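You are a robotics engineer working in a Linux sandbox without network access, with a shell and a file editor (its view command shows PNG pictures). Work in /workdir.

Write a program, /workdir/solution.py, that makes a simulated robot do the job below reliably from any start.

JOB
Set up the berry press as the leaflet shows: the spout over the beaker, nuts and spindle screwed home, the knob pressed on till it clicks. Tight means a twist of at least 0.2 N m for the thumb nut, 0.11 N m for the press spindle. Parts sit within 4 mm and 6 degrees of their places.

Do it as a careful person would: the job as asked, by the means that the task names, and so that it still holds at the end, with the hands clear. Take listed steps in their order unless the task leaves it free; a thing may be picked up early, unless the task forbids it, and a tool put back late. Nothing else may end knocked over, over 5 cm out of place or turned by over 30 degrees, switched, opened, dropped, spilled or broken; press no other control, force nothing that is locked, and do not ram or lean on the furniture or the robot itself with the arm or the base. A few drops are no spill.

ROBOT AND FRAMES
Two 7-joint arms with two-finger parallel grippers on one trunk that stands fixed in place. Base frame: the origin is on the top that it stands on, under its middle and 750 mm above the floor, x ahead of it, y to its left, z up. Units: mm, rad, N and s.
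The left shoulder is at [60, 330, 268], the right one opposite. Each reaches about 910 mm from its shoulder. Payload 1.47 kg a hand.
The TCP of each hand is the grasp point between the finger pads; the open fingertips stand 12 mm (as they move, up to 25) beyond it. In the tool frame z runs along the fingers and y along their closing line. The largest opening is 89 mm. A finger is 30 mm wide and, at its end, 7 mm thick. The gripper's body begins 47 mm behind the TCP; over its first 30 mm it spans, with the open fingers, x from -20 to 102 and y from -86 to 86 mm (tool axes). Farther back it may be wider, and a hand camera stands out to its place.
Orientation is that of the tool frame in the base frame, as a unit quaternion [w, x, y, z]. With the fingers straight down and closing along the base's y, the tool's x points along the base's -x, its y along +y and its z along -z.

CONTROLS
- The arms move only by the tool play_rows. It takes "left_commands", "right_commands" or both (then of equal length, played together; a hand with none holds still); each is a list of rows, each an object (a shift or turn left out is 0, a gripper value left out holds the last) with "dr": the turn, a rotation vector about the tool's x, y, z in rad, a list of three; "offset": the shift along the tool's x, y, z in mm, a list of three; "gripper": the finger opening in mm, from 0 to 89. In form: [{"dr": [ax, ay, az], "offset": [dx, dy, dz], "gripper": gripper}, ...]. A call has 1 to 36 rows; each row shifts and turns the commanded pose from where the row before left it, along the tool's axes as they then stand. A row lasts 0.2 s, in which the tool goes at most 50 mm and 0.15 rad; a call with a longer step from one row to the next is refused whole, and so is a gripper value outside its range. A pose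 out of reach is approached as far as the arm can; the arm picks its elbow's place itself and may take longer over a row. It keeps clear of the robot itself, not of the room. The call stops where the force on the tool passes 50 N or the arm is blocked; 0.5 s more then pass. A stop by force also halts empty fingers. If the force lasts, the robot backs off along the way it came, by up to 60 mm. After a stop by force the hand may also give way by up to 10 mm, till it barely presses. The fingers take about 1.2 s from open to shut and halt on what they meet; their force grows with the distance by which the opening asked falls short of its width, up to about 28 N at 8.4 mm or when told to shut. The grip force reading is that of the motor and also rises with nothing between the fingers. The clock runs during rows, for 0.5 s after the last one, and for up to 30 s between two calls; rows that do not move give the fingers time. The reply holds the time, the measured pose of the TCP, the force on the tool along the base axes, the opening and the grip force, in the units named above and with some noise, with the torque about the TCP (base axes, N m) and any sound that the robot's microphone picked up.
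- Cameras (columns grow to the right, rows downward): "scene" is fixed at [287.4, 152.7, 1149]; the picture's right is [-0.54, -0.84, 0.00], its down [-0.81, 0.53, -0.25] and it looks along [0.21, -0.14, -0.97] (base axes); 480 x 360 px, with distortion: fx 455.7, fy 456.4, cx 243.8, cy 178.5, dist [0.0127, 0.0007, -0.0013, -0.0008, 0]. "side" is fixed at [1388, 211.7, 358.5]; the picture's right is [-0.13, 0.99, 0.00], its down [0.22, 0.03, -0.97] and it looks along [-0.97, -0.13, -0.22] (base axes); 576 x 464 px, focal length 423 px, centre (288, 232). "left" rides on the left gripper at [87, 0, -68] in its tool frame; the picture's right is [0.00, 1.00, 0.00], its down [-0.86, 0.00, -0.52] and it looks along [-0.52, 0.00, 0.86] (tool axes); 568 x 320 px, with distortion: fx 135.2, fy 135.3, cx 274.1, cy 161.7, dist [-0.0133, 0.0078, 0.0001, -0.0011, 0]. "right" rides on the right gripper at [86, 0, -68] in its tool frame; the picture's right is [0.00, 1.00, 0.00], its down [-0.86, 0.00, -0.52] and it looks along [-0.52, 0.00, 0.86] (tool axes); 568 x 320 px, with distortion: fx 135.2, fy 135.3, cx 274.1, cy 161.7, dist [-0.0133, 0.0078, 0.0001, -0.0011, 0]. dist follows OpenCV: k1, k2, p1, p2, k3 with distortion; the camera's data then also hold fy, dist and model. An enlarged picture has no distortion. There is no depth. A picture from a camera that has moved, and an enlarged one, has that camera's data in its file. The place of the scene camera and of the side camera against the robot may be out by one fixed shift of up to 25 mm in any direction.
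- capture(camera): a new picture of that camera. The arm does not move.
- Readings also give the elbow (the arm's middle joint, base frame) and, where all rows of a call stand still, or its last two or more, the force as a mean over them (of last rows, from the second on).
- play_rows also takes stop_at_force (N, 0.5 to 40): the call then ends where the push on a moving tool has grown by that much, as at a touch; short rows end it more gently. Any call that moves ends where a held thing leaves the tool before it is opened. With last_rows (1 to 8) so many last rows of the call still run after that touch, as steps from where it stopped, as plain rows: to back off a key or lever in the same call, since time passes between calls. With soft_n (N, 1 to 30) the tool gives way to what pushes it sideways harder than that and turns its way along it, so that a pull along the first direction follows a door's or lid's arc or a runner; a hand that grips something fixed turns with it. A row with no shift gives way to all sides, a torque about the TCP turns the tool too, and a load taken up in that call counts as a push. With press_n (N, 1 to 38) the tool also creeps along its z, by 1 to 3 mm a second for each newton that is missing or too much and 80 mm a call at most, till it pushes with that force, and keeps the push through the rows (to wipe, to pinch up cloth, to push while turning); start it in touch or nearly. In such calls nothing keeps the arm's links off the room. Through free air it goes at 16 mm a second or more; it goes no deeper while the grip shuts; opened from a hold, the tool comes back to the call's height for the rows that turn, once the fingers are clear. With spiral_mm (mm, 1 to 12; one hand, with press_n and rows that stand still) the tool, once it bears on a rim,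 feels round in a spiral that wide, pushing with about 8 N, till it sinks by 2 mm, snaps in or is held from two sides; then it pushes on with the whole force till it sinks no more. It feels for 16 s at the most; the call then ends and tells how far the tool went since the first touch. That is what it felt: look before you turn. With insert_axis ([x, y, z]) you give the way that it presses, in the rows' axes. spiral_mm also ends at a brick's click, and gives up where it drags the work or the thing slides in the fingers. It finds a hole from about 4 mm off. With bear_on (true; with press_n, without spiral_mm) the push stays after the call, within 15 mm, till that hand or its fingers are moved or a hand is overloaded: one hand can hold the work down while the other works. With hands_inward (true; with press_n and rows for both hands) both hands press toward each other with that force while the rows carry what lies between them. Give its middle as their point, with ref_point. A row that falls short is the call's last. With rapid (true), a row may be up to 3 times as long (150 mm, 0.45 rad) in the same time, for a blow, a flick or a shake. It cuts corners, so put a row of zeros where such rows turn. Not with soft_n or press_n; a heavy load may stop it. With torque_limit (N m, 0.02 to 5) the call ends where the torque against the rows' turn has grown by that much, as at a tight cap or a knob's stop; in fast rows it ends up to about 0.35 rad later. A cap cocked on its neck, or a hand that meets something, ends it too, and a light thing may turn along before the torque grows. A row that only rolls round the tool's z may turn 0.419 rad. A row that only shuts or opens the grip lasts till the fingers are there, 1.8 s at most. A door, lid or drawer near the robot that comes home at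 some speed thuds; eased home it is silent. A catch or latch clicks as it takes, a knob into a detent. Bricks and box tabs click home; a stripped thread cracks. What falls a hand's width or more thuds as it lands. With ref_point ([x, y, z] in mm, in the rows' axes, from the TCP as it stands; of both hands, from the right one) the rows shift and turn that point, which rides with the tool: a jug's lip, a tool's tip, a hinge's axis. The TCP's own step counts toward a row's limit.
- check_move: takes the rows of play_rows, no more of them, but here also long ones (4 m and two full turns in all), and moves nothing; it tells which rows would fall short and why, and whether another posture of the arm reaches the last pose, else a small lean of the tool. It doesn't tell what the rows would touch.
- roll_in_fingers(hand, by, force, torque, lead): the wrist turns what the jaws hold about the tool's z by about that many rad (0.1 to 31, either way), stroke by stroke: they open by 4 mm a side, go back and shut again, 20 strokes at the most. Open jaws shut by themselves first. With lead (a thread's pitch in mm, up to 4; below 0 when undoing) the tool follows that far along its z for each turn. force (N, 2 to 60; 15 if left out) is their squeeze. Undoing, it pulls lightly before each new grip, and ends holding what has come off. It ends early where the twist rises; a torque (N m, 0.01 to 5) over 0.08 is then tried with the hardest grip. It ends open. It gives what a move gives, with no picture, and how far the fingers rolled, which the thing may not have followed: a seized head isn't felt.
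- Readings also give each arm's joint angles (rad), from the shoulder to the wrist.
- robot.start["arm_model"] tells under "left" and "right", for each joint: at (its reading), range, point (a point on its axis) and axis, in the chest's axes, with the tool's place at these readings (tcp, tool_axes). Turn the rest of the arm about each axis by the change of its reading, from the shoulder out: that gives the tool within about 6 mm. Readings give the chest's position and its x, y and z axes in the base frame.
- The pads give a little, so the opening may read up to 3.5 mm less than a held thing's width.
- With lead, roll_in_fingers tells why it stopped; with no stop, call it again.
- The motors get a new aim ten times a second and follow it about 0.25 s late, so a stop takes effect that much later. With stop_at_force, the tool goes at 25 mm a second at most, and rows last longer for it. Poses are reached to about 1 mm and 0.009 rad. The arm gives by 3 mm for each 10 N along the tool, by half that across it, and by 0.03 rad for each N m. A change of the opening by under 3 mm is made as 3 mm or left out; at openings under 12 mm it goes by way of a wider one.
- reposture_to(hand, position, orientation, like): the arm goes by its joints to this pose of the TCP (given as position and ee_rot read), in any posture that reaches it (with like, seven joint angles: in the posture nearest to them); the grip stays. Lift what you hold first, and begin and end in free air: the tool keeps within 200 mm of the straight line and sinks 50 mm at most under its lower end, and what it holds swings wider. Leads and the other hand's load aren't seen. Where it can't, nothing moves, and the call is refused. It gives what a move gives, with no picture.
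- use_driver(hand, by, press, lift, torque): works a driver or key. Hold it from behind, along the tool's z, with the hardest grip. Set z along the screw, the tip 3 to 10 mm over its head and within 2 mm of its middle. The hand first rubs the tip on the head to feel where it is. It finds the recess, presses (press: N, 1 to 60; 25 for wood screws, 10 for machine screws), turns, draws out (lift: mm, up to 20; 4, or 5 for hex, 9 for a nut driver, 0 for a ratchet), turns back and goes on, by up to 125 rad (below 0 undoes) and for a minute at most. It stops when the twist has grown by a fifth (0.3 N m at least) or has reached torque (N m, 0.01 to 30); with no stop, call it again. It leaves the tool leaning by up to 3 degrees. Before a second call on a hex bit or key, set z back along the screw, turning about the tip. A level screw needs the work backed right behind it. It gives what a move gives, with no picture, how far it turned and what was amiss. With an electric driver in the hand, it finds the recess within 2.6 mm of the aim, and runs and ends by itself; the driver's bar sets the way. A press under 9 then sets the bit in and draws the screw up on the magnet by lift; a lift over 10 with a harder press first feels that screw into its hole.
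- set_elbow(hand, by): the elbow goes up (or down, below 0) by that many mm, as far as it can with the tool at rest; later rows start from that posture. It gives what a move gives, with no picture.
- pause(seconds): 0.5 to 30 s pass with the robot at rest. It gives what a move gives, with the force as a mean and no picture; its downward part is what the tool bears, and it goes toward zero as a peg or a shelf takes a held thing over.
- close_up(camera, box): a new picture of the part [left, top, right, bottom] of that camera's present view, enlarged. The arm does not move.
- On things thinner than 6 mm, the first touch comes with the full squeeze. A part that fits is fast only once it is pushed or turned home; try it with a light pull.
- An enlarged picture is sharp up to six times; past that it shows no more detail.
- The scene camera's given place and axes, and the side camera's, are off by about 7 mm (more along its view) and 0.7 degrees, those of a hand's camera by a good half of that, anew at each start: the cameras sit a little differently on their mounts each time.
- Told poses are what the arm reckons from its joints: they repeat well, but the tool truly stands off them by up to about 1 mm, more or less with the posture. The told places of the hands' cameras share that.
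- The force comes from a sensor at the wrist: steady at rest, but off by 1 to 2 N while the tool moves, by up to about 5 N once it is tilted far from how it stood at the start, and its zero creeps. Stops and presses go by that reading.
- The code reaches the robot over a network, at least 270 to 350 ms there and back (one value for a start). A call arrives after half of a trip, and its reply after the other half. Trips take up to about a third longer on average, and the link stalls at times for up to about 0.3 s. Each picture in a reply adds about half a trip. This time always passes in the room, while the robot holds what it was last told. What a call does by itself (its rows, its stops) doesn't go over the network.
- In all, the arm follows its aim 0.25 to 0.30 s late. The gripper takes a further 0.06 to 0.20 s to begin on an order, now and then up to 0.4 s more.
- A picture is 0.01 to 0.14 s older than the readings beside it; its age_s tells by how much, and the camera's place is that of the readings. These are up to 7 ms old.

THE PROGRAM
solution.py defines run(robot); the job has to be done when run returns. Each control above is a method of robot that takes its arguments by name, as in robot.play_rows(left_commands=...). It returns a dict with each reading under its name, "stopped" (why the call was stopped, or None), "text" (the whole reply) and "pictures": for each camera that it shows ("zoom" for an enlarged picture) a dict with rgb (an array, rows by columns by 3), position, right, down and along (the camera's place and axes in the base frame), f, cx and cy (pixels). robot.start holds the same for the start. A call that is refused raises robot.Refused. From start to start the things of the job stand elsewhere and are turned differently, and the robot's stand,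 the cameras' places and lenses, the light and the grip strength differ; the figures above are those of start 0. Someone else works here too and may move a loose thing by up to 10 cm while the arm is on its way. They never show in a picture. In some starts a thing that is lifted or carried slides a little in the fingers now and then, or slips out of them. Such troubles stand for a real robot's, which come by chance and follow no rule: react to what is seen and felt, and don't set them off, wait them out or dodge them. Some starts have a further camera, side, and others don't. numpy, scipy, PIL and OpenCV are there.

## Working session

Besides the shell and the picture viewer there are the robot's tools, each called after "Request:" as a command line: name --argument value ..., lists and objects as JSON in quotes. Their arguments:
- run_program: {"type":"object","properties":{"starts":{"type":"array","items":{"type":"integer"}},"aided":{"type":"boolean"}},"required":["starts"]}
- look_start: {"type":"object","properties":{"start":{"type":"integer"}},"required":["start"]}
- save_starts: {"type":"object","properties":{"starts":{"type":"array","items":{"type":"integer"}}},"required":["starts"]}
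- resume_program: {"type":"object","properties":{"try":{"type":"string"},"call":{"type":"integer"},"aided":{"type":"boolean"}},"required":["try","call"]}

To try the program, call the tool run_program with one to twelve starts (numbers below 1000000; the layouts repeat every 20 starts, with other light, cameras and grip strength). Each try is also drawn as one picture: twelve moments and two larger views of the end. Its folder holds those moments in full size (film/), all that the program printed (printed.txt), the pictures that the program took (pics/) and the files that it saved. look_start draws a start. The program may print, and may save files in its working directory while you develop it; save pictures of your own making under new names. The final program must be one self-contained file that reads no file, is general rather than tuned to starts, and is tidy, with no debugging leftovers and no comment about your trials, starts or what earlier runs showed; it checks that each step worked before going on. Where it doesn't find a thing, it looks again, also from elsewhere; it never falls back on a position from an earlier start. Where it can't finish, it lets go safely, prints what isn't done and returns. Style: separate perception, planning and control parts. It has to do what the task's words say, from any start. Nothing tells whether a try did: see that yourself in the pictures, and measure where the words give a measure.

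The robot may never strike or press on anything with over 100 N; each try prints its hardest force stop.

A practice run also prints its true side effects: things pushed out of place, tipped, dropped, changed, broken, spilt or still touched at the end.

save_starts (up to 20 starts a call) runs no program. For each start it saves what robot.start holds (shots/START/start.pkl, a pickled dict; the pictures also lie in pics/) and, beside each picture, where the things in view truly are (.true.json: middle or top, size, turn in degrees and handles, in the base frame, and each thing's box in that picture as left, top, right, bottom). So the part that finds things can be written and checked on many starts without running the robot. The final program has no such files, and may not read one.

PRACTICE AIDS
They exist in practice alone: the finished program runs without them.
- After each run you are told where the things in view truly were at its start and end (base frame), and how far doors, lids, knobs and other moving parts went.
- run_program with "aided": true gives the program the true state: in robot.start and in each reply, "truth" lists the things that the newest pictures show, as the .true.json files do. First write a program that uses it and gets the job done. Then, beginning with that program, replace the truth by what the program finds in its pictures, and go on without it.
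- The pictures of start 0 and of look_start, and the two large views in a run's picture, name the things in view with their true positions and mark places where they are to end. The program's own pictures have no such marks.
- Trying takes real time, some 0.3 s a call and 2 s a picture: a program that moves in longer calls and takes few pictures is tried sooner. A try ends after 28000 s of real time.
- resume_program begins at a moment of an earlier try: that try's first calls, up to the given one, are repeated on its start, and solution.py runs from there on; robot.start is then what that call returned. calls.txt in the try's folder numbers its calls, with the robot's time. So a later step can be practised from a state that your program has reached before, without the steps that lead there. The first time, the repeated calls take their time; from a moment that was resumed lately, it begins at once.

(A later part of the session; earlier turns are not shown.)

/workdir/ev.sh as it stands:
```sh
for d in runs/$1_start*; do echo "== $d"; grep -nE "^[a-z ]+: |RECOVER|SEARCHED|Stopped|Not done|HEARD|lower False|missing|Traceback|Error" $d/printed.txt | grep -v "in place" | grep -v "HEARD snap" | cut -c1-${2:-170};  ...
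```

Request:
run_program --starts '[81,88,89,90,98,86]' --aided true

```text
start 81: the program ran to its end; ended at 1286 s after 577 calls; force stops 0; side effects: none; picture: runs/028_start81/film.png
truly, at the start (base frame, mm): juice beaker middle [486.0, -123.0, 32.0], turned -179.0 degrees; juice pan middle [224.0, -314.0, 24.0], turned -40.0 degrees; currant basket middle [151.0, -186.0, 42.0], turned 59.0 degrees; pressing plate middle [805.0, 197.0, 30.0], turned 157.0 degrees; cross beam middle [508.0, 327.0, 19.0], turned -40.0 degrees; thumb nut middle [484.0, 187.0, 20.0], turned 43.0 degrees; thumb nut middle [711.0, 77.0, 20.0], turned 116.0 degrees; press spindle middle [455.0, 276.0, 22.0], turned 108.0 degrees; star knob middle [651.0, 169.0, 25.0], turned 122.0 degrees; press leaflet middle [226.0, 242.0, 133.0], turned 46.0 degrees; press stand middle [414.0, 53.0, 101.0], turned 45.0 degrees; press work board middle [435.0, 32.0, 17.0], turned 45.0 degrees
truly, at the end (base frame, mm): juice beaker middle [464.0, 4.0, 44.0], turned 180.0 degrees; juice pan middle [408.0, 61.0, 84.0], turned 44.0 degrees; currant basket middle [398.0, 71.0, 106.0], turned 131.0 degrees; pressing plate middle [399.0, 70.0, 136.0], turned 126.0 degrees; cross beam middle [396.0, 71.0, 169.0], turned 44.0 degrees; thumb nut middle [459.0, 133.0, 184.0], turned 158.0 degrees; thumb nut middle [334.0, 9.0, 184.0], turned 93.0 degrees; press spindle middle [396.0, 71.0, 193.0], turned 125.0 degrees; star knob middle [396.0, 71.0, 234.0], turned 75.0 degrees; press stand middle [414.0, 53.0, 101.0], turned 45.0 degrees; press work board middle [435.0, 32.0, 17.0], turned 45.0 degrees; press leaflet middle [226.0, 242.0, 133.0], turned 46.0 degrees
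truly, parts that move: coffee mill crank turns from 0 (shut) to 360 (open) degrees: -0 at the start, -0 to -0 on the way, -0 at the end; spinner lid turns from 0 (shut) to 100 (open) degrees: -0 at the start, -0 to -0 on the way, -0 at the end; spinner basket turns from 0 (shut) to 360 (open) degrees: -0 at the start, -0 to -0 on the way, -0 at the end
,   11.8]), 'err[-0.1 -0.4 -0.2] tilt0.0/0') TRUE [([458.0, 133.0, 184.0], 0), ([268.0, -154.0, 20.0], 0)]
> thumb nut t773  at[ 267.9 -154.4   11.8] w27/42 lean0 cost 0.0+0.0+0.9
  look thumb nut s0.95 d[-0.1 -0.5 -0.4] err[-0.2 -0.9 -0.6] tilt0.0/0
  look thumb nut s0.94 d[-1.  -0.4 -0.2] err[ 0.2 -0.7 -0.8] tilt0.5/0
  hand s0.95 d[ 0.  -0.   0.1] [-0. -0.  0.] err[ 0.3 -0.4 -1.1] tilt0.3/1
  seat d[ 0.2 -0.8 -0.1] -0.23
  lower True d[ 1.1  0.1 -1.1] F[ 0.9 -0.5  0.4] w27.6
   roll 4.23 z209.8 F[-4.8  5.2  4.1] T0.04 w27.6 
   roll 1.34 z210.7 F[-0.6  0.7  1. ] T0.02 w27.6 the amount asked; th
   roll 2.18 z204.3 F[0.1 0.4 0.8] T0.02 w26.9 the amount asked; th
   roll 0.01 z204.9 F[-2.8  0.   1.2] T0.45 w25.9 
  real 2109s
thumb nut: in place
> spindle t958 STOP at[420.3 265.2  17.8] w77/89 lean20 cost 5.8+1.9+0.3
  look spindle s0.57 d[-1.3  0.2 -0.1] err[ 0.5  0.8 -0.6] tilt84.5/85
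  hand s0.64 d[ 0.4 -1.5 -3. ] [0.  0.  0.4] err[ 1.6 -0.7 -1.5] tilt84.6/89
  seat d[0. 0. 0.] 0.00
  lower True d[ 0.5  0.3 -0.4] F[-0.4  0.1  1.1] w77.3
  SEARCHED (array([ 253.6, -117.3,   18. ]), 'err[ 1.2  0.3 -0.3] tilt84.5/85') TRUE [([267.0, -153.0, 22.0], 85)]
> spindle t1012 VIA at[ 253.6 -117.3   18. ] w25/37 lean25 cost 0.6+0.0+1.4
  look spindle s0.63 d[-6.4 -2.4 -0.2] err[-2.  -0.7 -0.5] tilt84.5/85
  hand s0.30 d[-1.   0.7 -2.5] [ 0.   0.  -3.9] err[-1.3  0.9 -1.4] y27.9 tilt0.1/4
  seat d[-1.1 -1.6  0.1] -0.02
   ENTER stop d[ 0.4  0.6 22.4]
  lower True d[2.7 1.4 0.7] F[-0.2  0.1  1.1] w24.7
> spindle t1070  at[472.  237.9  12.1] w22/40 lean0 cost 0.0+1.5+0.0
  look spindle s0.59 d[-1.8 -1.8 -0.2] err[ 0.2  0.1 -0.6] y-29.4 tilt0.0/0
  hand s0.44 d[ 0.8  0.6 -2.3] [0.1 0.  0.1] err[ 0.2  1.  -0.4] y-29.6 tilt0.3/1
  seat d[ 0.2 -0.4 -0. ] -0.48
  lower True d[0.3 1.1 0.4] F[-0.2  0.3  0.3] w21.6
   roll 3.74 z226.9 F[ 0.4 -0.3  0.9] T-0.07 w21.6 the amount asked; th
   roll 0.00 z227.9 F[-0.1  0.1  0.8] T0.21 w21.6 
  real 2687s
spindle: in place
> knob t1215  at[651.4 169.5  11.9] w52/67 lean0 cost 0.0+0.1+0.2
  look knob s0.79 d[ 1.5 -0.9  0.5] err[ 0.9 -0.4  0.4] y-0.6 tilt0.1/0
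  look knob s0.68 d[-0.6 -1.  -0.5] err[ 0.4  0.1 -0.1] y-0.4 tilt0.5/0
  hand s0.60 d[ 0.  -0.  -0.1] [-0.1 -0.2  0.2] err[ 1.  -0.6  0.1] y0.1 tilt0.3/0
  seat d[ 0.6 -0.7 -0. ] -0.52
  lower True d[ 0.4 -0.3 -1. ] F[-0.7  0.3  1.6] w52.1
  look knob s0.84 d[-0.5  0.1 -0.9] err[ 0.4  0.1 -0.3] y-0.3 tilt0.1/0
   HEARD snap t 1280.1
   pressed 24.0
  real 2841s
knob: in place

start 88: the program ran to its end; ended at 1079 s after 476 calls; force stops 0; side effects: none; picture: runs/028_start88/film.png
truly, at the start (base frame, mm): juice beaker middle [173.0, -124.0, 32.0], turned -58.0 degrees; juice pan middle [269.0, -35.0, 24.0], turned 45.0 degrees; currant basket middle [342.0, -240.0, 42.0], turned 14.0 degrees; pressing plate middle [767.0, 146.0, 30.0], turned 142.0 degrees; cross beam middle [564.0, 336.0, 19.0], turned -47.0 degrees; thumb nut middle [617.0, 202.0, 20.0], turned 158.0 degrees; thumb nut middle [699.0, 352.0, 20.0], turned 116.0 degrees; press spindle middle [482.0, -67.0, 22.0], turned -53.0 degrees; star knob middle [612.0, -12.0, 25.0], turned 80.0 degrees; press leaflet middle [250.0, 267.0, 133.0], turned 47.0 degrees; press stand middle [449.0, 88.0, 101.0], turned 45.0 degrees; press work board middle [470.0, 67.0, 17.0], turned 45.0 degrees
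truly, at the end (base frame, mm): juice beaker middle [499.0, 39.0, 44.0], turned 1.0 degrees; juice pan middle [443.0, 95.0, 84.0], turned 45.0 degrees; currant basket middle [432.0, 105.0, 106.0], turned 89.0 degrees; pressing plate middle [433.0, 104.0, 136.0], turned 112.0 degrees; cross beam middle [433.0, 106.0, 169.0], turned 45.0 degrees; thumb nut middle [370.0, 44.0, 184.0], turned 156.0 degrees; thumb nut middle [494.0, 168.0, 184.0], turned -22.0 degrees; press spindle middle [433.0, 106.0, 193.0], turned -172.0 degrees; star knob middle [433.0, 106.0, 234.0], turned 90.0 degrees; press stand middle [450.0, 88.0, 101.0], turned 45.0 degrees; press work board middle [471.0, 67.0, 17.0], turned 45.0 degrees; press leaflet middle [250.0, 267.0, 133.0], turned 47.0 degrees
truly, parts that move: coffee mill crank turns from 0 (shut) to 360 (open) degrees: -0 at the start, -0 to -0 on the way, -0 at the end; spinner lid turns from 0 (shut) to 100 (open) degrees: -0 at the start, -0 to -0 on the way, -0 at the end; spinner basket turns from 0 (shut) to 360 (open) degrees: -0 at the start, -0 to -0 on the way, -0 at the end
 85)]
> spindle t678 VIA at[632.3 201.7  18. ] w25/37 lean18 cost 0.0+0.9+2.3
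  look spindle s0.75 d[-1.1  2.4  0. ] err[-0.3 -0.2 -0.3] tilt84.5/85
  hand s0.62 d[-0.1 -0.8  2.7] [0.  0.  0.7] err[-0.1 -1.1  4.6] y-29.4 tilt0.2/1
  seat d[ 1.5 -0.5  0. ] 0.08
   ENTER stop d[ 0.3 -0.1  4.5]
   ENTER stop d[-1.1  0.2 22.9]
   ENTER stop d[-0.1 -0.6 23.9]
   ENTER stop d[ 1.  -0.1 23.9]
   ENTER stop d[1.8 0.6 4.5]
   ENTER stop d[1.3 1.  4.4]
   ENTER stop d[ 0.7  0.7 25. ]
   ENTER stop d[ 2.   0.6 26.5]
   ENTER stop d[ 2.2  1.2 26.5]
   ENTER stop d[ 2.1  0.7 26.5]
   ENTER stop d[ 2.5  0.7 26.3]
   ENTER stop d[ 2.6  1.  26.3]
   ENTER stop d[3.  0.5 4.4]
   ENTER stop d[3.  1.1 4.4]
   ENTER stop d[ 2.9  2.1 24.5]
   ENTER stop d[ 3.5  1.2 26.4]
   ENTER stop d[ 3.7  1.6 26.4]
  lower False d[ 6.5 -0.4 26.4] F[ 0.2 -0.4  0.2] w24.8
  hand s0.55 d[-0.3  0.1  0.8] [-0.   0.  -1.2] err[-0.  -0.5  5.4] y29.4 tilt0.2/2
  seat d[ 2.2 -0.4  0. ] -0.02
   ENTER stop d[-0.1  0.3  5.3]
   ENTER stop d[-0.3  0.7 24.8]
   ENTER stop d[ 0.  -0.7 24. ]
   ENTER stop d[ 0.9 -0.5 24.3]
   ENTER stop d[ 1.8  0.3 21.9]
   ENTER stop d[1.3 1.2 5.5]
   ENTER stop d[ 1.8  0.7 25.8]
   ENTER stop d[ 1.7  1.2 27.3]
  lower False d[ 5.1  1.2 27.3] F[ 0.6 -0.8  0.1] w24.8
  hand s0.51 d[ 2.2  0.6 -6.4] [-0.   0.   1.2] err[ 2.5  0.3 -0.9] y-29.6 tilt0.3/3
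  seat d[ 2.2 -0.5  0. ] -0.05
   ENTER stop d[ 1.2  0.4 17.2]
  lower True d[ 1.5  1.  -1.1] F[ 0.4 -0.9  0.3] w24.8
> spindle t870  at[508.2 273.3  12. ] w22/40 lean0 cost 0.0+1.2+0.0
  look spindle s0.67 d[-2.7 -1.6 -0.1] err[-0.5 -0.3 -0.6] y29.4 tilt0.1/0
  hand s0.43 d[0.8 0.5 0.1] [-0.  0.  0.] err[ 0.5  0.4 -0.4] y29.7 tilt0.1/1
  seat d[ 0.6  0.4 -0. ] 0.21
  lower True d[0.1 1.  0.3] F[-0.2 -0.2 -0.2] w21.5
   roll 5.20 z236.2 F[-5.1 -0.9  1.6] T-0.01 w21.5 
   roll 3.89 z227.8 F[ 0.1 -0.2  0.3] T-0.11 w21.5 the amount asked; th
   roll 0.00 z227.7 F[ 0.1 -0.3  0.2] T0.17 w21.5 
  real 2465s
spindle: in place
> knob t1011  at[609.9 -12.7  12.1] w52/67 lean0 cost 0.0+0.2+0.2
  look knob s0.69 d[ 1.2  0.5 -0.5] err[-1.  -0.2 -0.4] y-0.7 tilt0.1/0
  look knob s0.55 d[-0.3 -1.5 -0.2] err[-0.6 -0.8 -0.5] y-1.2 tilt0.3/0
  hand s0.58 d[ 0.   0.  -0.2] [ 0.  -0.1 -0. ] err[-1.2 -0.5 -0.9] y-0.6 tilt0.1/0
  seat d[-0.1 -0.2 -0.1] 0.09
  lower True d[ 0.8 -0.2 -1.5] F[0.  0.  0.8] w52.2
  look knob s0.80 d[-0.2  0.4 -0.5] err[-0.6 -0.4  0. ] y-0.4 tilt0.0/0
   HEARD snap t 1073.3
   pressed 19.1
  real 2604s
knob: in place

start 89: the program ran to its end; ended at 1058 s after 496 calls; force stops 0; side effects: none; picture: runs/028_start89/film.png
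truly, at the start (base frame, mm): juice beaker middle [177.0, -190.0, 32.0], turned -138.0 degrees; juice pan middle [233.0, -71.0, 24.0], turned 45.0 degrees; currant basket middle [226.0, -293.0, 42.0], turned 149.0 degrees; pressing plate middle [715.0, 293.0, 30.0], turned 92.0 degrees; cross beam middle [590.0, 272.0, 19.0], turned 135.0 degrees; thumb nut middle [718.0, 82.0, 20.0], turned -81.0 degrees; thumb nut middle [529.0, 236.0, 20.0], turned -94.0 degrees; press spindle middle [602.0, -29.0, 22.0], turned -47.0 degrees; star knob middle [614.0, 363.0, 25.0], turned 88.0 degrees; press leaflet middle [226.0, 242.0, 133.0], turned 46.0 degrees; press stand middle [414.0, 53.0, 101.0], turned 45.0 degrees; press work board middle [435.0, 32.0, 17.0], turned 45.0 degrees; spinner lid middle [503.0, 649.0, 156.0], turned to -0.0 degrees (shut 0.0, open 100.0)
truly, at the end (base frame, mm): juice beaker middle [461.0, 1.0, 44.0], turned -108.0 degrees; juice pan middle [404.0, 58.0, 84.0], turned 46.0 degrees; currant basket middle [393.0, 68.0, 106.0], turned -153.0 degrees; pressing plate middle [394.0, 68.0, 136.0], turned 91.0 degrees; cross beam middle [393.0, 70.0, 169.0], turned -135.0 degrees; thumb nut middle [331.0, 7.0, 184.0], turned -96.0 degrees; thumb nut middle [456.0, 131.0, 184.0], turned 127.0 degrees; press spindle middle [393.0, 70.0, 193.0], turned 125.0 degrees; star knob middle [393.0, 70.0, 234.0], turned 90.0 degrees; press stand middle [411.0, 51.0, 101.0], turned 45.0 degrees; press work board middle [434.0, 31.0, 17.0], turned 45.0 degrees; press leaflet middle [226.0, 242.0, 133.0], turned 46.0 degrees
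truly, parts that move: spinner lid turns from 0 (shut) to 100 (open) degrees: -0 at the start, -0 to -0 on the way, -0 at the end; coffee mill crank turns from 0 (shut) to 360 (open) degrees: -0 at the start, -0 to -0 on the way, -0 at the end; spinner basket turns from 0 (shut) to 360 (open) degrees: -0 at the start, -0 to -0 on the way, -0 at the end
ut s0.86 d[-0.6 -0.8 -0.4] err[-1.1  1.5 -0.3] tilt0.0/0
  look thumb nut s0.78 d[-0.3  0.3 -0.3] err[-1.1  2.  -0.7] tilt0.1/0
  hand s0.79 d[ 0.   0.1 -0.1] [-0.  -0.1  0. ] err[-1.   1.3 -0.4] tilt0.2/0
  seat d[0. 0. 0.] 0.00
  lower True d[-0.1 -0.7 -0.2] F[0.6 0.2 0.7] w26.0
  SEARCHED (array([622.1, 199.7,  11.8]), 'err[-0.9  1.7 -0.2] tilt0.0/0') TRUE [([623.0, 198.0, 20.0], 0), ([456.0, 132.0, 184.0], 0)]
> thumb nut t602  at[622.1 199.7  11.8] w27/42 lean0 cost 0.0+0.0+0.9
  look thumb nut s0.88 d[-0.4 -0.5 -0.3] err[-1.3  1.2 -0.6] tilt0.0/0
  look thumb nut s0.91 d[-0.4  0.5 -0.2] err[-1.6  1.3 -0.8] tilt0.1/0
  hand s0.91 d[ 0. -0. -0.] [ 0.  -0.1  0. ] err[-1.1  0.2 -0.8] tilt0.2/1
  seat d[-1.4 -2.  -0.1] 0.21
  lower True d[-0.4 -0.9 -0.6] F[-0.1  0.3  0.2] w26.0
   roll 4.24 z209.9 F[ 5.7 -1.1 -1.5] T0.04 w26.0 
   roll 5.18 z209.9 F[ 9.2  1.2 -0.2] T0.02 w27.6 
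   roll 5.16 z208.9 F[12.6  0.9  0. ] T0.03 w27.6 
   roll 5.18 z208.2 F[13.9  3.8  0.1] T0.03 w28.1 
   roll 4.10 z206.4 F[0.7 0.6 0.1] T-0.01 w25.5 the amount asked; th
   roll 3.44 z202.8 F[-1.1 -0.8 -0.4] T-0.02 w26.0 the amount asked; th
   roll 0.01 z203.4 F[-1.   1.5 -0.2] T0.35 w26.0 
  real 2097s
thumb nut: in place
> spindle t792 VIA at[630.6  -2.3  17.9] w25/37 lean25 cost 0.6+0.2+1.6
  look spindle s0.64 d[-0.8  1.5 -0.3] err[-0.   1.8 -0.7] tilt84.5/85
  hand s0.28 d[0.2 0.4 3.7] [-0.  -0.   0.3] err[-0.3  1.6  2.2] y-29.7 tilt0.2/1
  seat d[ 0.  -1.   0.1] 0.01
  lower True d[ 0.3 -0.6 -1.7] F[-0.4  0.5 -1.1] w24.7
> spindle t842  at[469.9 237.3  12.4] w22/40 lean0 cost 0.0+1.5+0.0
  look spindle s0.55 d[-1.4  0.4 -0.3] err[-1.5  1.7 -0.4] y-29.6 tilt0.0/0
  hand s0.41 d[-0.   0.1  0.5] [ 0.1 -0.   0. ] err[ 0.4  0.5 -0.1] y29.9 tilt0.3/0
  seat d[-2.4 -1.4  0. ] 0.15
  lower True d[ 0.5 -0.7  1. ] F[-0.5  1.3 -0.2] w21.6
   roll 3.66 z227.3 F[ 0.5  1.4 -0.1] T-0.05 w21.6 the amount asked; th
   roll 0.01 z228.2 F[0.1 1.3 0.1] T0.21 w21.6 
  real 2521s
spindle: in place
> knob t986  at[613.5 365.   11.8] w52/67 lean0 cost 0.0+0.5+0.2
  look knob s0.81 d[-1.2 -1.4  0. ] err[-1.7  1.6 -0.2] y0.2 tilt0.1/0
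  look knob s0.60 d[-0.6  0.5  0.4] err[-1.   1.3  0.2] y0.3 tilt0.4/0
  hand s0.63 d[-0. -0. -0.] [ 0.   0.  -0.1] err[-0.   0.9 -0.4] y0.6 tilt0.2/0
  seat d[-2.6 -0.9  0. ] 0.21
  lower True d[ 0.4 -1.1 -0.6] F[0.  1.7 0.4] w52.0
  look knob s0.85 d[-0.7  0.7 -0.6] err[-0.4  1.1  0.1] y0.1 tilt0.1/0
   HEARD snap t 1052.1
   pressed 25.7
  real 2673s
knob: in place

start 90: the program ran to its end; ended at 975 s after 423 calls; force stops 1, the hardest at 50 N; side effects: none; picture: runs/028_start90/film.png
truly, at the start (base frame, mm): juice beaker middle [148.0, -185.0, 32.0], turned 3.0 degrees; juice pan middle [233.0, -71.0, 24.0], turned 45.0 degrees; currant basket middle [235.0, -320.0, 42.0], turned -101.0 degrees; pressing plate middle [776.0, 176.0, 30.0], turned -114.0 degrees; cross beam middle [635.0, 327.0, 19.0], turned 11.0 degrees; thumb nut middle [584.0, 132.0, 20.0], turned -60.0 degrees; thumb nut middle [547.0, 220.0, 20.0], turned -105.0 degrees; press spindle middle [691.0, 114.0, 22.0], turned -83.0 degrees; star knob middle [561.0, -60.0, 25.0], turned 121.0 degrees; press leaflet middle [240.0, 257.0, 133.0], turned 46.0 degrees; press stand middle [414.0, 53.0, 101.0], turned 45.0 degrees; press work board middle [435.0, 32.0, 17.0], turned 45.0 degrees
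truly, at the end (base frame, mm): juice beaker middle [463.0, 4.0, 44.0], turned 33.0 degrees; juice pan middle [406.0, 61.0, 84.0], turned 45.0 degrees; currant basket middle [396.0, 71.0, 106.0], turned -40.0 degrees; pressing plate middle [396.0, 70.0, 136.0], turned -144.0 degrees; cross beam middle [397.0, 71.0, 169.0], turned 45.0 degrees; thumb nut middle [334.0, 9.0, 184.0], turned -62.0 degrees; thumb nut middle [458.0, 134.0, 184.0], turned 131.0 degrees; press spindle middle [397.0, 71.0, 193.0], turned 126.0 degrees; star knob middle [397.0, 71.0, 234.0], turned 135.0 degrees; press stand middle [414.0, 54.0, 101.0], turned 45.0 degrees; press work board middle [435.0, 32.0, 17.0], turned 45.0 degrees; press leaflet middle [241.0, 256.0, 133.0], turned 47.0 degrees
truly, parts that move: coffee mill crank turns from 0 (shut) to 360 (open) degrees: -0 at the start, -0 to -0 on the way, -0 at the end; spinner lid turns from 0 (shut) to 100 (open) degrees: -0 at the start, -0 to -0 on the way, -0 at the end; spinner basket turns from 0 (shut) to 360 (open) degrees: -0 at the start, -0 to -0 on the way, -0 at the end
 cost 0.0+0.1+0.9
  look thumb nut s0.92 d[-0.1 -0.3 -0.5] err[-0.1  0.3 -0.6] tilt0.0/0
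  look thumb nut s0.95 d[ 0.2 -0.1  0.1] err[ 0.  -0.3 -0.5] tilt0.3/0
  hand s0.95 d[-0.  0. -0.] [-0.  0.  0.] err[-0.  -0.7 -0.2] tilt0.1/0
  seat d[ 0.  -0.3 -0.1] 0.10
  lower True d[-0.6  0.7 -0.7] F[-0.4 -0.3  0.6] w26.9
   roll 4.24 z209.1 F[ 0.9 -5.2 -1.3] T0.02 w26.1 
   roll 3.38 z203.8 F[ 0.4 -0.2  1. ] T-0.06 w27.3 the amount asked; th
   roll 0.01 z204.7 F[ 0.  -0.9  0.8] T0.41 w27.3 
  real 1507s
thumb nut: in place
> spindle t618 VIA at[729.3 117.3  18.2] w25/37 lean25 cost 0.6+0.5+1.4
  look spindle s0.77 d[ 1.1  2.6 -0.2] err[ 0.5  0.3 -0.3] tilt84.5/85
  hand s0.32 d[-0.1  0.4  3.4] [-0.  -0.   1.5] err[-0.6  0.3  3.7] y-28.8 tilt0.2/1
  seat d[-0.6 -1.1  0.1] -0.02
   ENTER stop d[0.3 0.9 3.3]
   ENTER stop d[-0.2  0.9 23.2]
   ENTER stop d[0.5 0.4 3.5]
   ENTER stop d[1.7 0.8 3.5]
   ENTER stop d[ 1.6  1.2 22.6]
   ENTER stop d[ 2.   1.8 23. ]
   ENTER stop d[ 1.4  1.4 24.3]
   ENTER stop d[ 1.8  0.9 25.1]
   ENTER stop d[ 2.1  0.9 25.2]
   ENTER stop d[ 1.9  0.7 25.5]
   ENTER stop d[ 1.9  1.2 25.5]
   ENTER stop d[ 2.6  0.6 22.9]
   ENTER stop d[3.1 1.7 3.4]
   ENTER stop d[2.9 2.5 3.4]
   ENTER stop d[ 3.1  1.9 25.3]
   ENTER stop d[ 3.2  2.1 25.3]
   ENTER stop d[ 3.4  1.8 25.4]
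  lower False d[ 6.2 -0.2 25.4] F[-0.3  1.4  3.1] w25.0
  hand s0.32 d[-0.2 -0.1 -0.8] [ 0. -0.  1.] err[-0.8 -0.1  3.4] y-27.7 tilt0.2/1
  seat d[-0.3 -1.3  0. ] 0.01
  lower True d[-0.4  0.8  2.6] F[-0.8  1.   3.2] w25.0
> spindle t761  at[469.6 236.7  12.1] w22/40 lean0 cost 0.0+1.4+0.0
  look spindle s0.56 d[ 0.7 -0.6 -0.2] err[ 0.3  0.1 -0.6] y-29.9 tilt0.0/0
  hand s0.41 d[-0.1 -0.   0. ] [-0.  0. -0.] err[ 0.4 -0.2 -0.5] y29.7 tilt0.2/0
  seat d[0.1 0.2 0.1] 0.09
  lower True d[-0.3  0.4  0.4] F[0.2 0.3 0.1] w21.4
   roll 3.73 z226.7 F[ 0.6  0.4 -0.1] T-0.11 w21.4 the amount asked; th
   roll 0.00 z228.5 F[ 0.4  0.2 -0.1] T0.2 w21.4 
  real 2168s
spindle: in place
> knob t900  at[560.7 -60.6  12. ] w52/67 lean0 cost 0.0+0.1+0.2
  look knob s0.80 d[ 0.1  0.3 -0. ] err[-0.2 -0.3 -0. ] y0.1 tilt0.1/0
  look knob s0.74 d[ 0.3 -0.4  0.1] err[ 0.2 -0.8  0.1] y0.1 tilt0.2/0
  hand s0.64 d[-0. -0. -0.] [-0.  -0.1  0.1] err[ 0.  -0.4  0.2] y-0.1 tilt0.4/1
  seat d[-0.1  0.4  0.2] 0.06
  lower True d[ 0.4 -0.  -0.9] F[0.5 0.4 0.2] w51.9
  look knob s0.86 d[-0.1  0.1 -0.8] err[-0.1 -0.2  0. ] y-0.1 tilt0.1/0
   HEARD snap t 968.8
   pressed 28.2
  real 2322s
knob: in place

start 98: the program ran to its end; ended at 943 s after 410 calls; force stops 0; side effects: none; picture: runs/028_start98/film.png
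truly, at the start (base frame, mm): juice beaker middle [386.0, -255.0, 32.0], turned 163.0 degrees; juice pan middle [233.0, -71.0, 24.0], turned 45.0 degrees; currant basket middle [260.0, -314.0, 42.0], turned -110.0 degrees; pressing plate middle [515.0, 344.0, 30.0], turned -164.0 degrees; cross beam middle [651.0, 351.0, 19.0], turned 133.0 degrees; thumb nut middle [617.0, 229.0, 20.0], turned 116.0 degrees; thumb nut middle [517.0, 213.0, 20.0], turned -168.0 degrees; press spindle middle [731.0, 173.0, 22.0], turned 7.0 degrees; star knob middle [482.0, -153.0, 25.0], turned 28.0 degrees; press leaflet middle [226.0, 242.0, 133.0], turned 46.0 degrees; press stand middle [414.0, 53.0, 101.0], turned 45.0 degrees; press work board middle [435.0, 32.0, 17.0], turned 45.0 degrees
truly, at the end (base frame, mm): juice beaker middle [463.0, 3.0, 44.0], turned 148.0 degrees; juice pan middle [406.0, 59.0, 84.0], turned 44.0 degrees; currant basket middle [396.0, 69.0, 106.0], turned -65.0 degrees; pressing plate middle [397.0, 69.0, 136.0], turned -164.0 degrees; cross beam middle [396.0, 70.0, 169.0], turned -135.0 degrees; thumb nut middle [458.0, 133.0, 184.0], turned -1.0 degrees; thumb nut middle [334.0, 8.0, 184.0], turned 169.0 degrees; press spindle middle [396.0, 70.0, 193.0], turned -175.0 degrees; star knob middle [396.0, 70.0, 234.0], turned 15.0 degrees; press stand middle [414.0, 53.0, 101.0], turned 45.0 degrees; press work board middle [435.0, 32.0, 17.0], turned 45.0 degrees; press leaflet middle [226.0, 242.0, 133.0], turned 46.0 degrees
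truly, parts that move: coffee mill crank turns from 0 (shut) to 360 (open) degrees: -0 at the start, -0 to -0 on the way, -0 at the end; spinner lid turns from 0 (shut) to 100 (open) degrees: -0 at the start, -0 to -0 on the way, -0 at the end; spinner basket turns from 0 (shut) to 360 (open) degrees: -0 at the start, -0 to -0 on the way, -0 at the end
 -0. ] err[-0.  -0.3 -0.7] tilt0.1/0
  seat d[0.1 0.  0.4] -0.03
  lower True d[-0.2 -0.7 -1.2] F[-0.9  0.6 -0.2] w28.1
   roll 0.30 z204.1 F[-0.3  0.1  0.1] T-0.01 w26.8 the amount asked; th
   roll 0.01 z204.0 F[-1.1 -0.1  0.6] T0.44 w26.8 
  real 1057s
thumb nut: in place
> thumb nut t483  at[516.4 213.2  11.7] w27/42 lean0 cost 0.0+1.6+0.9
  look thumb nut s0.90 d[ 0.2 -0.1 -0.3] err[-0.5  0.1 -0.6] tilt0.0/0
  look thumb nut s0.91 d[-0.7  0.2 -0. ] err[-0.3  0.4 -0.7] tilt0.0/0
  hand s0.93 d[-0. -0. -0.] [-0.1  0.1  0. ] err[-0.1  0.  -0.3] tilt0.3/1
  seat d[-0.3 -0.5 -0.2] 0.01
  lower True d[ 0.3 -0.3 -0.8] F[-0.9  0.7  0. ] w25.6
   roll 3.23 z203.1 F[ 0.5 -0.8  0.1] T0.02 w26.8 the amount asked; th
   roll 0.01 z203.2 F[-0.5 -0.2 -0.2] T0.41 w26.8 
  real 1427s
thumb nut: in place
> spindle t630 STOP at[727.5 211.3  18. ] w77/89 lean10 cost 5.0+0.7+0.6
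  look spindle s0.68 d[-0.8  0.4  0. ] err[ 0.5  0.7 -0.3] tilt84.5/85
  hand s0.63 d[-0.   0.5 -0.8] [ 0.1  0.1 -0.5] err[-0.9  0.7 -1.2] tilt84.3/85
  seat d[0. 0. 0.] 0.00
  lower True d[ 0.8 -1.2 -0.7] F[-0.2  0.2  0.6] w77.2
  SEARCHED (array([596.9, 168.2,  18. ]), 'err[ 0.3  0.  -0.3] tilt84.5/85') TRUE [([623.0, 196.0, 22.0], 85)]
> spindle t688 VIA at[596.9 168.2  18. ] w25/37 lean18 cost 0.0+0.3+2.3
  look spindle s0.75 d[-2.6  3.1 -0.3] err[-0.7  1.4 -0.6] tilt84.5/85
  hand s0.57 d[ 0.5  0.3 -0.9] [-0.   0.   0.1] err[1.3 0.8 0. ] y29.9 tilt0.3/1
  seat d[1.7 0.  0.1] -0.11
  lower True d[ 0.3 -0.2  0.1] F[-0.5  0.6  0.5] w24.8
> spindle t738  at[471.7 237.1  11.9] w22/40 lean0 cost 0.0+1.2+0.0
  look spindle s0.71 d[-1.4  0.1 -0.2] err[ 0.3  0.2 -0.8] y29.6 tilt0.0/0
  hand s0.41 d[-0.   0.1  0.1] [0.1 0.1 0.1] err[-0.4  0.3  0.1] y29.9 tilt0.2/0
  seat d[-0.5 -0.6  0.2] -0.12
  lower True d[ 0.2 -0.1 -0.1] F[-0.6  0.  -0.2] w21.6
   roll 3.69 z227.5 F[ 0.2 -1.  -0.3] T-0.02 w21.6 the amount asked; th
   roll 0.01 z228.0 F[ 0.5 -0.2 -0.1] T0.2 w21.6 
  real 1954s
spindle: in place
> knob t875  at[ 481.8 -152.9   11.2] w52/67 lean0 cost 0.0+0.0+0.2
  look knob s0.69 d[0.3 0.3 0.3] err[ 0.1  0.4 -0.5] y-0.4 tilt0.1/0
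  look knob s0.58 d[ 0.  -0.1  0.2] err[ 0.8  0.4 -0.3] y-0.3 tilt0.3/0
  hand s0.61 d[ 0. -0. -0.] [-0.1 -0.1  0.1] err[ 0.4 -0.1 -1.1] y0.2 tilt0.3/0
  seat d[-0.1 -1.  -0.1] -0.10
  lower True d[ 0.6 -0.3 -1.1] F[-0.3  0.5  0.2] w52.0
  look knob s0.81 d[-0.4  0.2 -0.9] err[ 0.3  0.  -0.5] y-0.3 tilt0.1/0
   HEARD snap t 936.9
   pressed 17.5
  real 2068s
knob: in place

start 86: the program ran to its end; ended at 954 s after 428 calls; force stops 0; side effects: none; picture: runs/028_start86/film.png
truly, at the start (base frame, mm): juice beaker middle [313.0, -187.0, 32.0], turned -168.0 degrees; juice pan middle [233.0, -71.0, 24.0], turned 45.0 degrees; currant basket middle [152.0, -203.0, 42.0], turned -36.0 degrees; pressing plate middle [764.0, 138.0, 30.0], turned -76.0 degrees; cross beam middle [620.0, 289.0, 19.0], turned 82.0 degrees; thumb nut middle [439.0, -118.0, 20.0], turned -118.0 degrees; thumb nut middle [698.0, 62.0, 20.0], turned 123.0 degrees; press spindle middle [629.0, 138.0, 22.0], turned 141.0 degrees; star knob middle [534.0, 179.0, 25.0], turned -63.0 degrees; press leaflet middle [226.0, 242.0, 133.0], turned 46.0 degrees; press stand middle [414.0, 53.0, 101.0], turned 45.0 degrees; press work board middle [435.0, 32.0, 17.0], turned 45.0 degrees; spinner lid middle [503.0, 649.0, 156.0], turned to -0.0 degrees (shut 0.0, open 100.0)
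truly, at the end (base frame, mm): juice beaker middle [464.0, 4.0, 44.0], turned -153.0 degrees; juice pan middle [408.0, 60.0, 84.0], turned 46.0 degrees; currant basket middle [398.0, 71.0, 106.0], turned 38.0 degrees; pressing plate middle [399.0, 71.0, 136.0], turned -101.0 degrees; cross beam middle [397.0, 71.0, 169.0], turned 45.0 degrees; thumb nut middle [458.0, 133.0, 184.0], turned 158.0 degrees; thumb nut middle [334.0, 9.0, 184.0], turned 108.0 degrees; press spindle middle [397.0, 71.0, 193.0], turned 124.0 degrees; star knob middle [397.0, 71.0, 234.0], turned -90.0 degrees; press stand middle [414.0, 53.0, 101.0], turned 45.0 degrees; press work board middle [435.0, 32.0, 17.0], turned 45.0 degrees; press leaflet middle [226.0, 242.0, 133.0], turned 46.0 degrees
truly, parts that move: spinner lid turns from 0 (shut) to 100 (open) degrees: -0 at the start, -0 to -0 on the way, -0 at the end; coffee mill crank turns from 0 (shut) to 360 (open) degrees: -0 at the start, -0 to -0 on the way, -0 at the end; spinner basket turns from 0 (shut) to 360 (open) degrees: -0 at the start, -0 to -0 on the way, -0 at the end
7 w26.0 
  real 1140s
thumb nut: in place
> thumb nut t482 STOP at[698.7  62.5  11.7] w27/42 lean15 cost 1.2+0.2+0.0
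  look thumb nut s0.87 d[-0.4 -0.9 -0.4] err[ 0.3 -0.5 -0.7] tilt0.0/0
  look thumb nut s0.81 d[-0.3  0.3 -0.1] err[ 0.3 -0.  -0.8] tilt0.4/0
  hand s0.77 d[-0.1 -0.   0. ] [-0. -0. -0.] err[ 0.1  0.5 -0.8] tilt0.2/0
  seat d[0. 0. 0.] 0.00
  lower True d[-0.3 -0.8 -0.5] F[0.3 0.1 0.4] w28.0
  SEARCHED (array([ 270.2, -156.4,   11.8]), 'err[ 0.2  0.6 -0.2] tilt0.0/0') TRUE [([458.0, 133.0, 184.0], 0), ([270.0, -157.0, 20.0], 0)]
> thumb nut t536  at[ 270.2 -156.4   11.8] w27/42 lean0 cost 0.0+0.0+0.9
  look thumb nut s0.92 d[ 0.   0.3 -0.2] err[ 0.2  0.8 -0.4] tilt0.0/0
  look thumb nut s0.93 d[ 0.1  0.9 -0.1] err[ 0.1  0.7 -0.5] tilt0.5/0
  hand s0.94 d[-0. -0. -0.] [-0.   0.1  0. ] err[ 0.3 -0.8 -0.6] tilt0.4/0
  seat d[-0.3  0.  -0.1] 0.04
   ENTER stop d[-0.8  0.3  3.1]
  lower True d[-1.4  0.4 -1.1] F[-0.6  0.5  0.1] w28.0
   roll 4.24 z209.9 F[ 3.6 -5.3 -2. ] T0.04 w28.0 
   roll 3.18 z203.7 F[-0.2 -0.5 -0.2] T-0.05 w26.0 the amount asked; th
   roll 0.01 z204.0 F[0.2 0.2 0.1] T0.34 w26.0 
  real 1650s
thumb nut: in place
> spindle t689 VIA at[606.3 107.9  17.4] w25/37 lean25 cost 0.6+0.8+1.3
  look spindle s0.76 d[-3.7  0.7 -0.1] err[ 0.   0.2 -1. ] tilt84.5/85
  hand s0.33 d[ 0.1  0.2 -0.2] [ 0.  -0.   3.6] err[-0.5  0.4 -0. ] y-29.2 tilt0.3/1
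  seat d[-0.7  1.   0.1] -0.17
  lower True d[ 0.1 -0.9 -0.2] F[-0.1  0.2  0.3] w24.8
> spindle t737  at[470.1 236.7  11.8] w22/40 lean0 cost 0.0+1.3+0.0
  look spindle s0.61 d[ 0.6  1.4 -0.2] err[ 0.6  1.1 -0.9] y-29.1 tilt0.0/0
  hand s0.39 d[-0.1  0.1 -1.1] [0.1 0.1 0. ] err[ 1.3  0.5 -0.5] y-29.9 tilt0.3/0
  seat d[0.  0.6 0.1] -0.14
  lower True d[-0.7 -0.4  0.4] F[ 0.  -0.2  0.2] w21.6
   roll 3.76 z227.9 F[-0.6  0.5  0.3] T-0.11 w21.6 the amount asked; th
   roll 0.01 z228.4 F[ 0.  -0.5 -0.3] T0.18 w21.6 
   roll 0.01 z228.4 F[ 0.  -0.5 -0.1] T0.22 w21.6 
  real 2081s
spindle: in place
> knob t879  at[534.5 178.9  11.6] w52/67 lean0 cost 0.0+1.4+0.2
  look knob s0.74 d[-0.1  0.   0.4] err[ 0.4 -0.  -0. ] y-0.3 tilt0.0/0
  look knob s0.48 d[ 0.1 -0.   0.2] err[0.7 0.2 0.2] y0.1 tilt0.1/0
  hand s0.59 d[ 0.1 -0.  -0.3] [-0.2 -0.3  0. ] err[-0.   0.1 -0.1] y0.4 tilt0.3/0
  seat d[-0.5  0.3 -0. ] -0.09
  lower True d[-0.1 -0.8 -0.9] F[-0.1  0.   0.3] w52.0
  look knob s0.80 d[-0.   0.  -0.8] err[-0.2  0.1 -0.2] y0.2 tilt0.1/0
   HEARD snap t 948.4
   pressed 32.1
  real 2201s
knob: in place
```

```bash
cd /workdir; sh ev.sh 028; grep -n "STANDMOTION\|SPIRAL" runs/028_start*/printed.txt; grep -c "ENTER" runs/028_start*/printed.txt
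```

```text
== runs/028_start81
1:survey missing: [] stand [396.7  70.8   0. ] block [170.1  67.3  12. ] mount [ 1.6  0.5 -3.9] t 41.0
14:pan: it isn't in the fingers
15:  RECOVER t 141.7 tcp [ 273.8 -257.9  330.4] w 10.3 was [ 234.  -303.2   10.8]
17:  SEARCHED (array([ 233.6, -303. ,   10.9]), 'err[ 0.1 -0.6 -1.1] y-0.4 tilt0.0/0') TRUE [([224.0, -314.0, 24.0], 0)]
21:pan: it isn't in the fingers
22:  RECOVER t 198.9 tcp [ 272.  -255.4  330.6] w 10.3 was [ 234.5 -301.5   10.9]
24:  SEARCHED (array([ 234.9, -303.6,   10.6]), 'err[ 0.4 -0.2 -1.4] y-0.3 tilt0.1/0') TRUE [([225.0, -315.0, 24.0], 0)]
27:pan: the fingers met something on the way down
28:  RECOVER t 247.2 tcp [ 244.9 -246.3   46.2] w 17.5 was [ 235.1 -304.2   11. ]
30:  SEARCHED (array([ 235.1, -304. ,   10.7]), 'err[ 0.6 -0.6 -1.3] y-0.3 tilt0.2/0') TRUE [([225.0, -315.0, 24.0], 0)]
34:pan: it isn't in the fingers
35:  RECOVER t 286.9 tcp [ 275.  -257.3  330.3] w 10.8 was [ 235.2 -303.9   10.5]
37:  SEARCHED (array([ 235.5, -305.3,   10.5]), 'err[ 0.   0.  -1.5] y-1.0 tilt0.2/0') TRUE [([226.0, -317.0, 24.0], 0)]
80:  SEARCHED (array([ 268.3, -155.4,   11.8]), 'err[ 0.3 -0.4 -0.2] tilt0.0/0') TRUE [([268.0, -155.0, 20.0], 0), ([711.0, 77.0, 20.0], 0)]
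97:  SEARCHED (array([ 267.9, -154.4,   11.8]), 'err[-0.1 -0.4 -0.2] tilt0.0/0') TRUE [([458.0, 133.0, 184.0], 0), ([268.0, -154.0, 20.0], 0)]
115:  SEARCHED (array([ 253.6, -117.3,   18. ]), 'err[ 1.2  0.3 -0.3] tilt84.5/85') TRUE [([267.0, -153.0, 22.0], 85)]
== runs/028_start86
1:survey missing: [] stand [396.7  70.9   0. ] block [169.7  64.2  11.7] mount [0.6 0.5 0.5] t 39.8
67:  SEARCHED (array([ 270.2, -156.4,   11.8]), 'err[ 0.2  0.6 -0.2] tilt0.0/0') TRUE [([458.0, 133.0, 184.0], 0), ([270.0, -157.0, 20.0], 0)]
== runs/028_start88
1:survey missing: [] stand [430.8 106.2   0. ] block [169.5  66.9  12. ] mount [ 1.3 -2.4  1.2] t 38.9
73:  SEARCHED (array([632.3, 201.7,  18. ]), 'err[-0.6 -1.3 -0.3] tilt84.5/85') TRUE [([658.0, 232.0, 22.0], 85)]
95:  lower False d[ 6.5 -0.4 26.4] F[ 0.2 -0.4  0.2] w24.8
106:  lower False d[ 5.1  1.2 27.3] F[ 0.6 -0.8  0.1] w24.8
== runs/028_start89
1:survey missing: [] stand [395.5  72.5   0. ] block [170.   65.3  12.4] mount [ 0.9  1.4 -2.4] t 39.0
76:  SEARCHED (array([622.1, 199.7,  11.8]), 'err[-0.9  1.7 -0.2] tilt0.0/0') TRUE [([623.0, 198.0, 20.0], 0), ([456.0, 132.0, 184.0], 0)]
== runs/028_start90
1:survey missing: [] stand [396.3  70.8   0. ] block [169.9  65.8  12.1] mount [ 4.4  2.2 -1.7] t 39.0
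90:  lower False d[ 6.2 -0.2 25.4] F[-0.3  1.4  3.1] w25.0
== runs/028_start98
1:survey missing: [] stand [395.8  71.1   0. ] block [169.6  65.5  11.7] mount [-3.8  1.4  6.2] t 37.5
49:thumb nut: it isn't as it was
50:  RECOVER t 318.3 tcp [615.9 229.6  79.5] w 42.0 was [615.9 229.4  11.7]
51:  SEARCHED (array([637.3, 151.4,  11.8]), 'err[-0.7  0.4 -0.2] tilt0.0/0') TRUE [([638.0, 151.0, 20.0], 0), ([517.0, 213.0, 20.0], 0)]
77:  SEARCHED (array([596.9, 168.2,  18. ]), 'err[ 0.3  0.  -0.3] tilt84.5/85') TRUE [([623.0, 196.0, 22.0], 85)]
runs/028_start81/printed.txt:16:  STANDMOTION d[0.  0.1 0. ] -0.02
runs/028_start81/printed.txt:23:  STANDMOTION d[-0.4  0.3  0. ] 0.04
runs/028_start81/printed.txt:29:  STANDMOTION d[-0.2  0.2  0. ] 0.02
runs/028_start81/printed.txt:36:  STANDMOTION d[-0.1  0.1  0. ] 0.00
runs/028_start86/printed.txt:53:  SPIRAL d[-1.   0.4 -4.9] 6s stopped in row 3 (left hand): it sank and bears again, or is held from two sides; the commanded pose is now the measured one
runs/028_start89/printed.txt:53:  SPIRAL d[-1.  -1.8 -4.8] 7s stopped in row 3 (left hand): it sank and bears again, or is held from two sides; the commanded pose is now the measured one
runs/028_start81/printed.txt:1
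runs/028_start86/printed.txt:2
runs/028_start88/printed.txt:26
runs/028_start89/printed.txt:1
runs/028_start90/printed.txt:17
runs/028_start98/printed.txt:0
```

```bash
cd /workdir && sed -n 1,50p runs/028_start81/printed.txt | cut -c1-150; echo; sed -n 44,70p runs/028_start89/printed.txt | cut -c1-150; grep -n -i "force passed\|50 N\|stopped" runs/028_start90/calls.txt | head; head -5 runs/028_start90/calls.txt
```

```text
survey missing: [] stand [396.7  70.8   0. ] block [170.1  67.3  12. ] mount [ 1.6  0.5 -3.9] t 41.0
> beaker t41  at[ 487.4 -124.6   12. ] w45/60 lean0 cost 0.0+0.0+1.1
  look beaker s0.77 d[-0.7  1.2 -0.7] err[ 0.7 -0.5 -0.7] tilt0.1/0
  look beaker s0.73 d[-0.4 -0.7  0.2] err[ 0.2 -0.1 -0.4] tilt0.1/0
  hand s0.78 d[-0. -0.  0.] [ 0.1 -0.1 -0. ] err[ 0.4 -0.9 -0.5] tilt0.1/0
  seat d[ 0.3 -0.1  0.1] 0.04
  lower True d[ 0.5  0.  -0.8] F[ 0.1 -0.2  0.3] w44.4
  look beaker s0.82 d[ 0.1  0.1 -0.7] err[ 0.  -0.5 -0.6] tilt0.1/0
  real 296s
beaker: in place
> pan t118  at[ 233.4 -302.7   11.3] w5/18 lean0 cost 0.0+0.0+4.5
  look pan s0.81 d[ 0.1 -0.6 -0.4] err[-0.3 -0.6 -1.2] y-1.2 tilt0.1/0
  look pan s0.74 d[-0.6 -0.5  0. ] err[ 0.5  0.  -1.2] y-1.4 tilt0.0/0
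pan: it isn't in the fingers
  RECOVER t 141.7 tcp [ 273.8 -257.9  330.4] w 10.3 was [ 234.  -303.2   10.8]
  STANDMOTION d[0.  0.1 0. ] -0.02
  SEARCHED (array([ 233.6, -303. ,   10.9]), 'err[ 0.1 -0.6 -1.1] y-0.4 tilt0.0/0') TRUE [([224.0, -314.0, 24.0], 0)]
> pan t174  at[ 233.6 -303.    10.9] w5/18 lean0 cost 0.0+0.6+4.6
  look pan s0.77 d[0.  0.9 0. ] err[ 0.2  0.3 -1.1] y-0.0 tilt0.2/0
  look pan s0.73 d[-0.3  0.6  0. ] err[ 0.8  0.5 -1.1] y-0.0 tilt0.1/0
pan: it isn't in the fingers
  RECOVER t 198.9 tcp [ 272.  -255.4  330.6] w 10.3 was [ 234.5 -301.5   10.9]
  STANDMOTION d[-0.4  0.3  0. ] 0.04
  SEARCHED (array([ 234.9, -303.6,   10.6]), 'err[ 0.4 -0.2 -1.4] y-0.3 tilt0.1/0') TRUE [([225.0, -315.0, 24.0], 0)]
> pan t231  at[ 234.9 -303.6   10.6] w5/18 lean0 cost 0.0+0.1+5.9
  look pan s0.81 d[ 0.1 -0.6  0.4] err[ 0.6 -0.8 -1. ] y-0.3 tilt0.1/0
pan: the fingers met something on the way down
  RECOVER t 247.2 tcp [ 244.9 -246.3   46.2] w 17.5 was [ 235.1 -304.2   11. ]
  STANDMOTION d[-0.2  0.2  0. ] 0.02
  SEARCHED (array([ 235.1, -304. ,   10.7]), 'err[ 0.6 -0.6 -1.3] y-0.3 tilt0.2/0') TRUE [([225.0, -315.0, 24.0], 0)]
> pan t263  at[ 235.1 -304.    10.7] w5/18 lean0 cost 0.0+2.0+4.5
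  look pan s0.81 d[-0.5  0.2 -0.1] err[ 0.2 -0.4 -1.4] y-0.3 tilt0.1/0
  look pan s0.77 d[-0.6 -0.6  0.1] err[ 0.2 -0.1 -1.4] y-0.8 tilt0.2/0
pan: it isn't in the fingers
  RECOVER t 286.9 tcp [ 275.  -257.3  330.3] w 10.8 was [ 235.2 -303.9   10.5]
  STANDMOTION d[-0.1  0.1  0. ] 0.00
  SEARCHED (array([ 235.5, -305.3,   10.5]), 'err[ 0.   0.  -1.5] y-1.0 tilt0.2/0') TRUE [([226.0, -317.0, 24.0], 0)]
> pan t318  at[ 235.5 -305.3   10.5] w5/18 lean0 cost 0.0+0.1+7.0
  look pan s0.80 d[-0.6  0.1  0. ] err[-0.6  0.1 -1.5] y-0.9 tilt0.1/0
  look pan s0.73 d[-1.4 -1.4 -0.3] err[-0.5 -0.2 -1.8] y-1.5 tilt0.1/0
  hand s0.56 d[ -0.1  -0.5 -10.2] [ 0.1 -0.   0.1] err[ 0.8 -2.2 -8.5] y-0.2 tilt0.3/7
  seat d[-0.6 -0.6 -0.5] -0.02
  lower True d[ 0.2  0.1 -5.3] F[-0.1 -0.2 -0.7] w4.1
  look pan s0.85 d[ 0.9  0.9 -0.4] err[-0.5 -0.7 -0.9] y-0.4 tilt0.0/0
  real 776s
pan: in place
> basket t367  at[ 151.4 -185.8   11.5] w5/18 lean0 cost 0.0+0.0+0.2
  look basket s0.91 d[-0.6 -0.7 -0.6] err[-0.3 -0.5 -1.1] tilt0.1/0
  look basket s0.81 d[-0.3 -1.3 -0.1] err[-0.1 -0.4 -1.2] tilt0.1/0
  hand s0.74 d[ 0.1  0.9 -3.4] [-0.  -0.2 -0. ] err[ 0.9 -0.1 -1.7] tilt0.1/1

  look beam s0.78 d[0.3 0.5 0. ] err[-0.5  1.4 -0.4] y0.2 tilt0.1/0
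  real 661s
beam: in place
> thumb nut t307  at[527.7 238.4  11.9] w27/42 lean0 cost 0.0+0.1+1.0
  look thumb nut s0.91 d[-0.4 -1.  -0.3] err[-1.7  1.4 -0.3] tilt0.0/0
  look thumb nut s0.89 d[-0.5  0.4 -0.1] err[-2.   1.6 -0.5] tilt0.1/0
  hand s0.87 d[-0.   0.  -0.1] [ 0. -0. -0.] err[-1.5 -0.4 -0.6] tilt0.1/0
  seat d[-0.5  0.   0.2] 0.25
   ENTER stop d[ 0.4 -0.1  4.3]
  SPIRAL d[-1.  -1.8 -4.8] 7s stopped in row 3 (left hand): it sank and bears again, or is held from two sides; the commanded pose is now the measured
  lower True d[-0.4 -1.8 -0.6] F[-2.4 -1.1  0.7] w27.6
   roll 3.86 z210.2 F[ 5.7  1.9 -1.8] T0.03 w27.6 
   roll 5.21 z210.7 F[9.8 2.9 0.1] T0.03 w26.0 
   roll 5.23 z209.3 F[7.9 5.9 0.1] T0.05 w26.0 
   roll 5.23 z208.2 F[6.4 8.5 2.5] T0.05 w26.0 
   roll 5.22 z206.5 F[10.9  6.9 -0.1] T0.02 w28.1 
   roll 5.22 z205.7 F[12.9  8.7 -0.1] T0.03 w26.0 
   roll 5.22 z205.0 F[11.9  7.7 -0.1] T0.04 w25.5 
   roll 5.23 z203.9 F[14.4  7.6 -0.3] T0.02 w25.5 
   roll 2.78 z203.0 F[0.6 0.6 0.1] T0.03 w26.0 the amount asked; th
   roll 4.73 z203.8 F[-0.9  0.4  0.9] T-0.06 w26.0 the amount asked; th
   roll 0.02 z203.2 F[0.  0.2 0. ] T0.18 w26.0 
   roll 0.03 z203.2 F[-0.9  1.6  0.2] T-0.37 w26.0 the amount asked; th
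   roll 0.01 z203.8 F[-2.2 -2.5  0. ] T0.48 w26.0 
  real 1501s
thumb nut: in place
> thumb nut t550 STOP at[717.5  84.3  12. ] w27/42 lean15 cost 1.2+0.3+0.0
1 2.4 s play_rows
2 7.0 s reposture_to
3 7.4 s close_up
4 15.1 s reposture_to
5 15.5 s close_up
```

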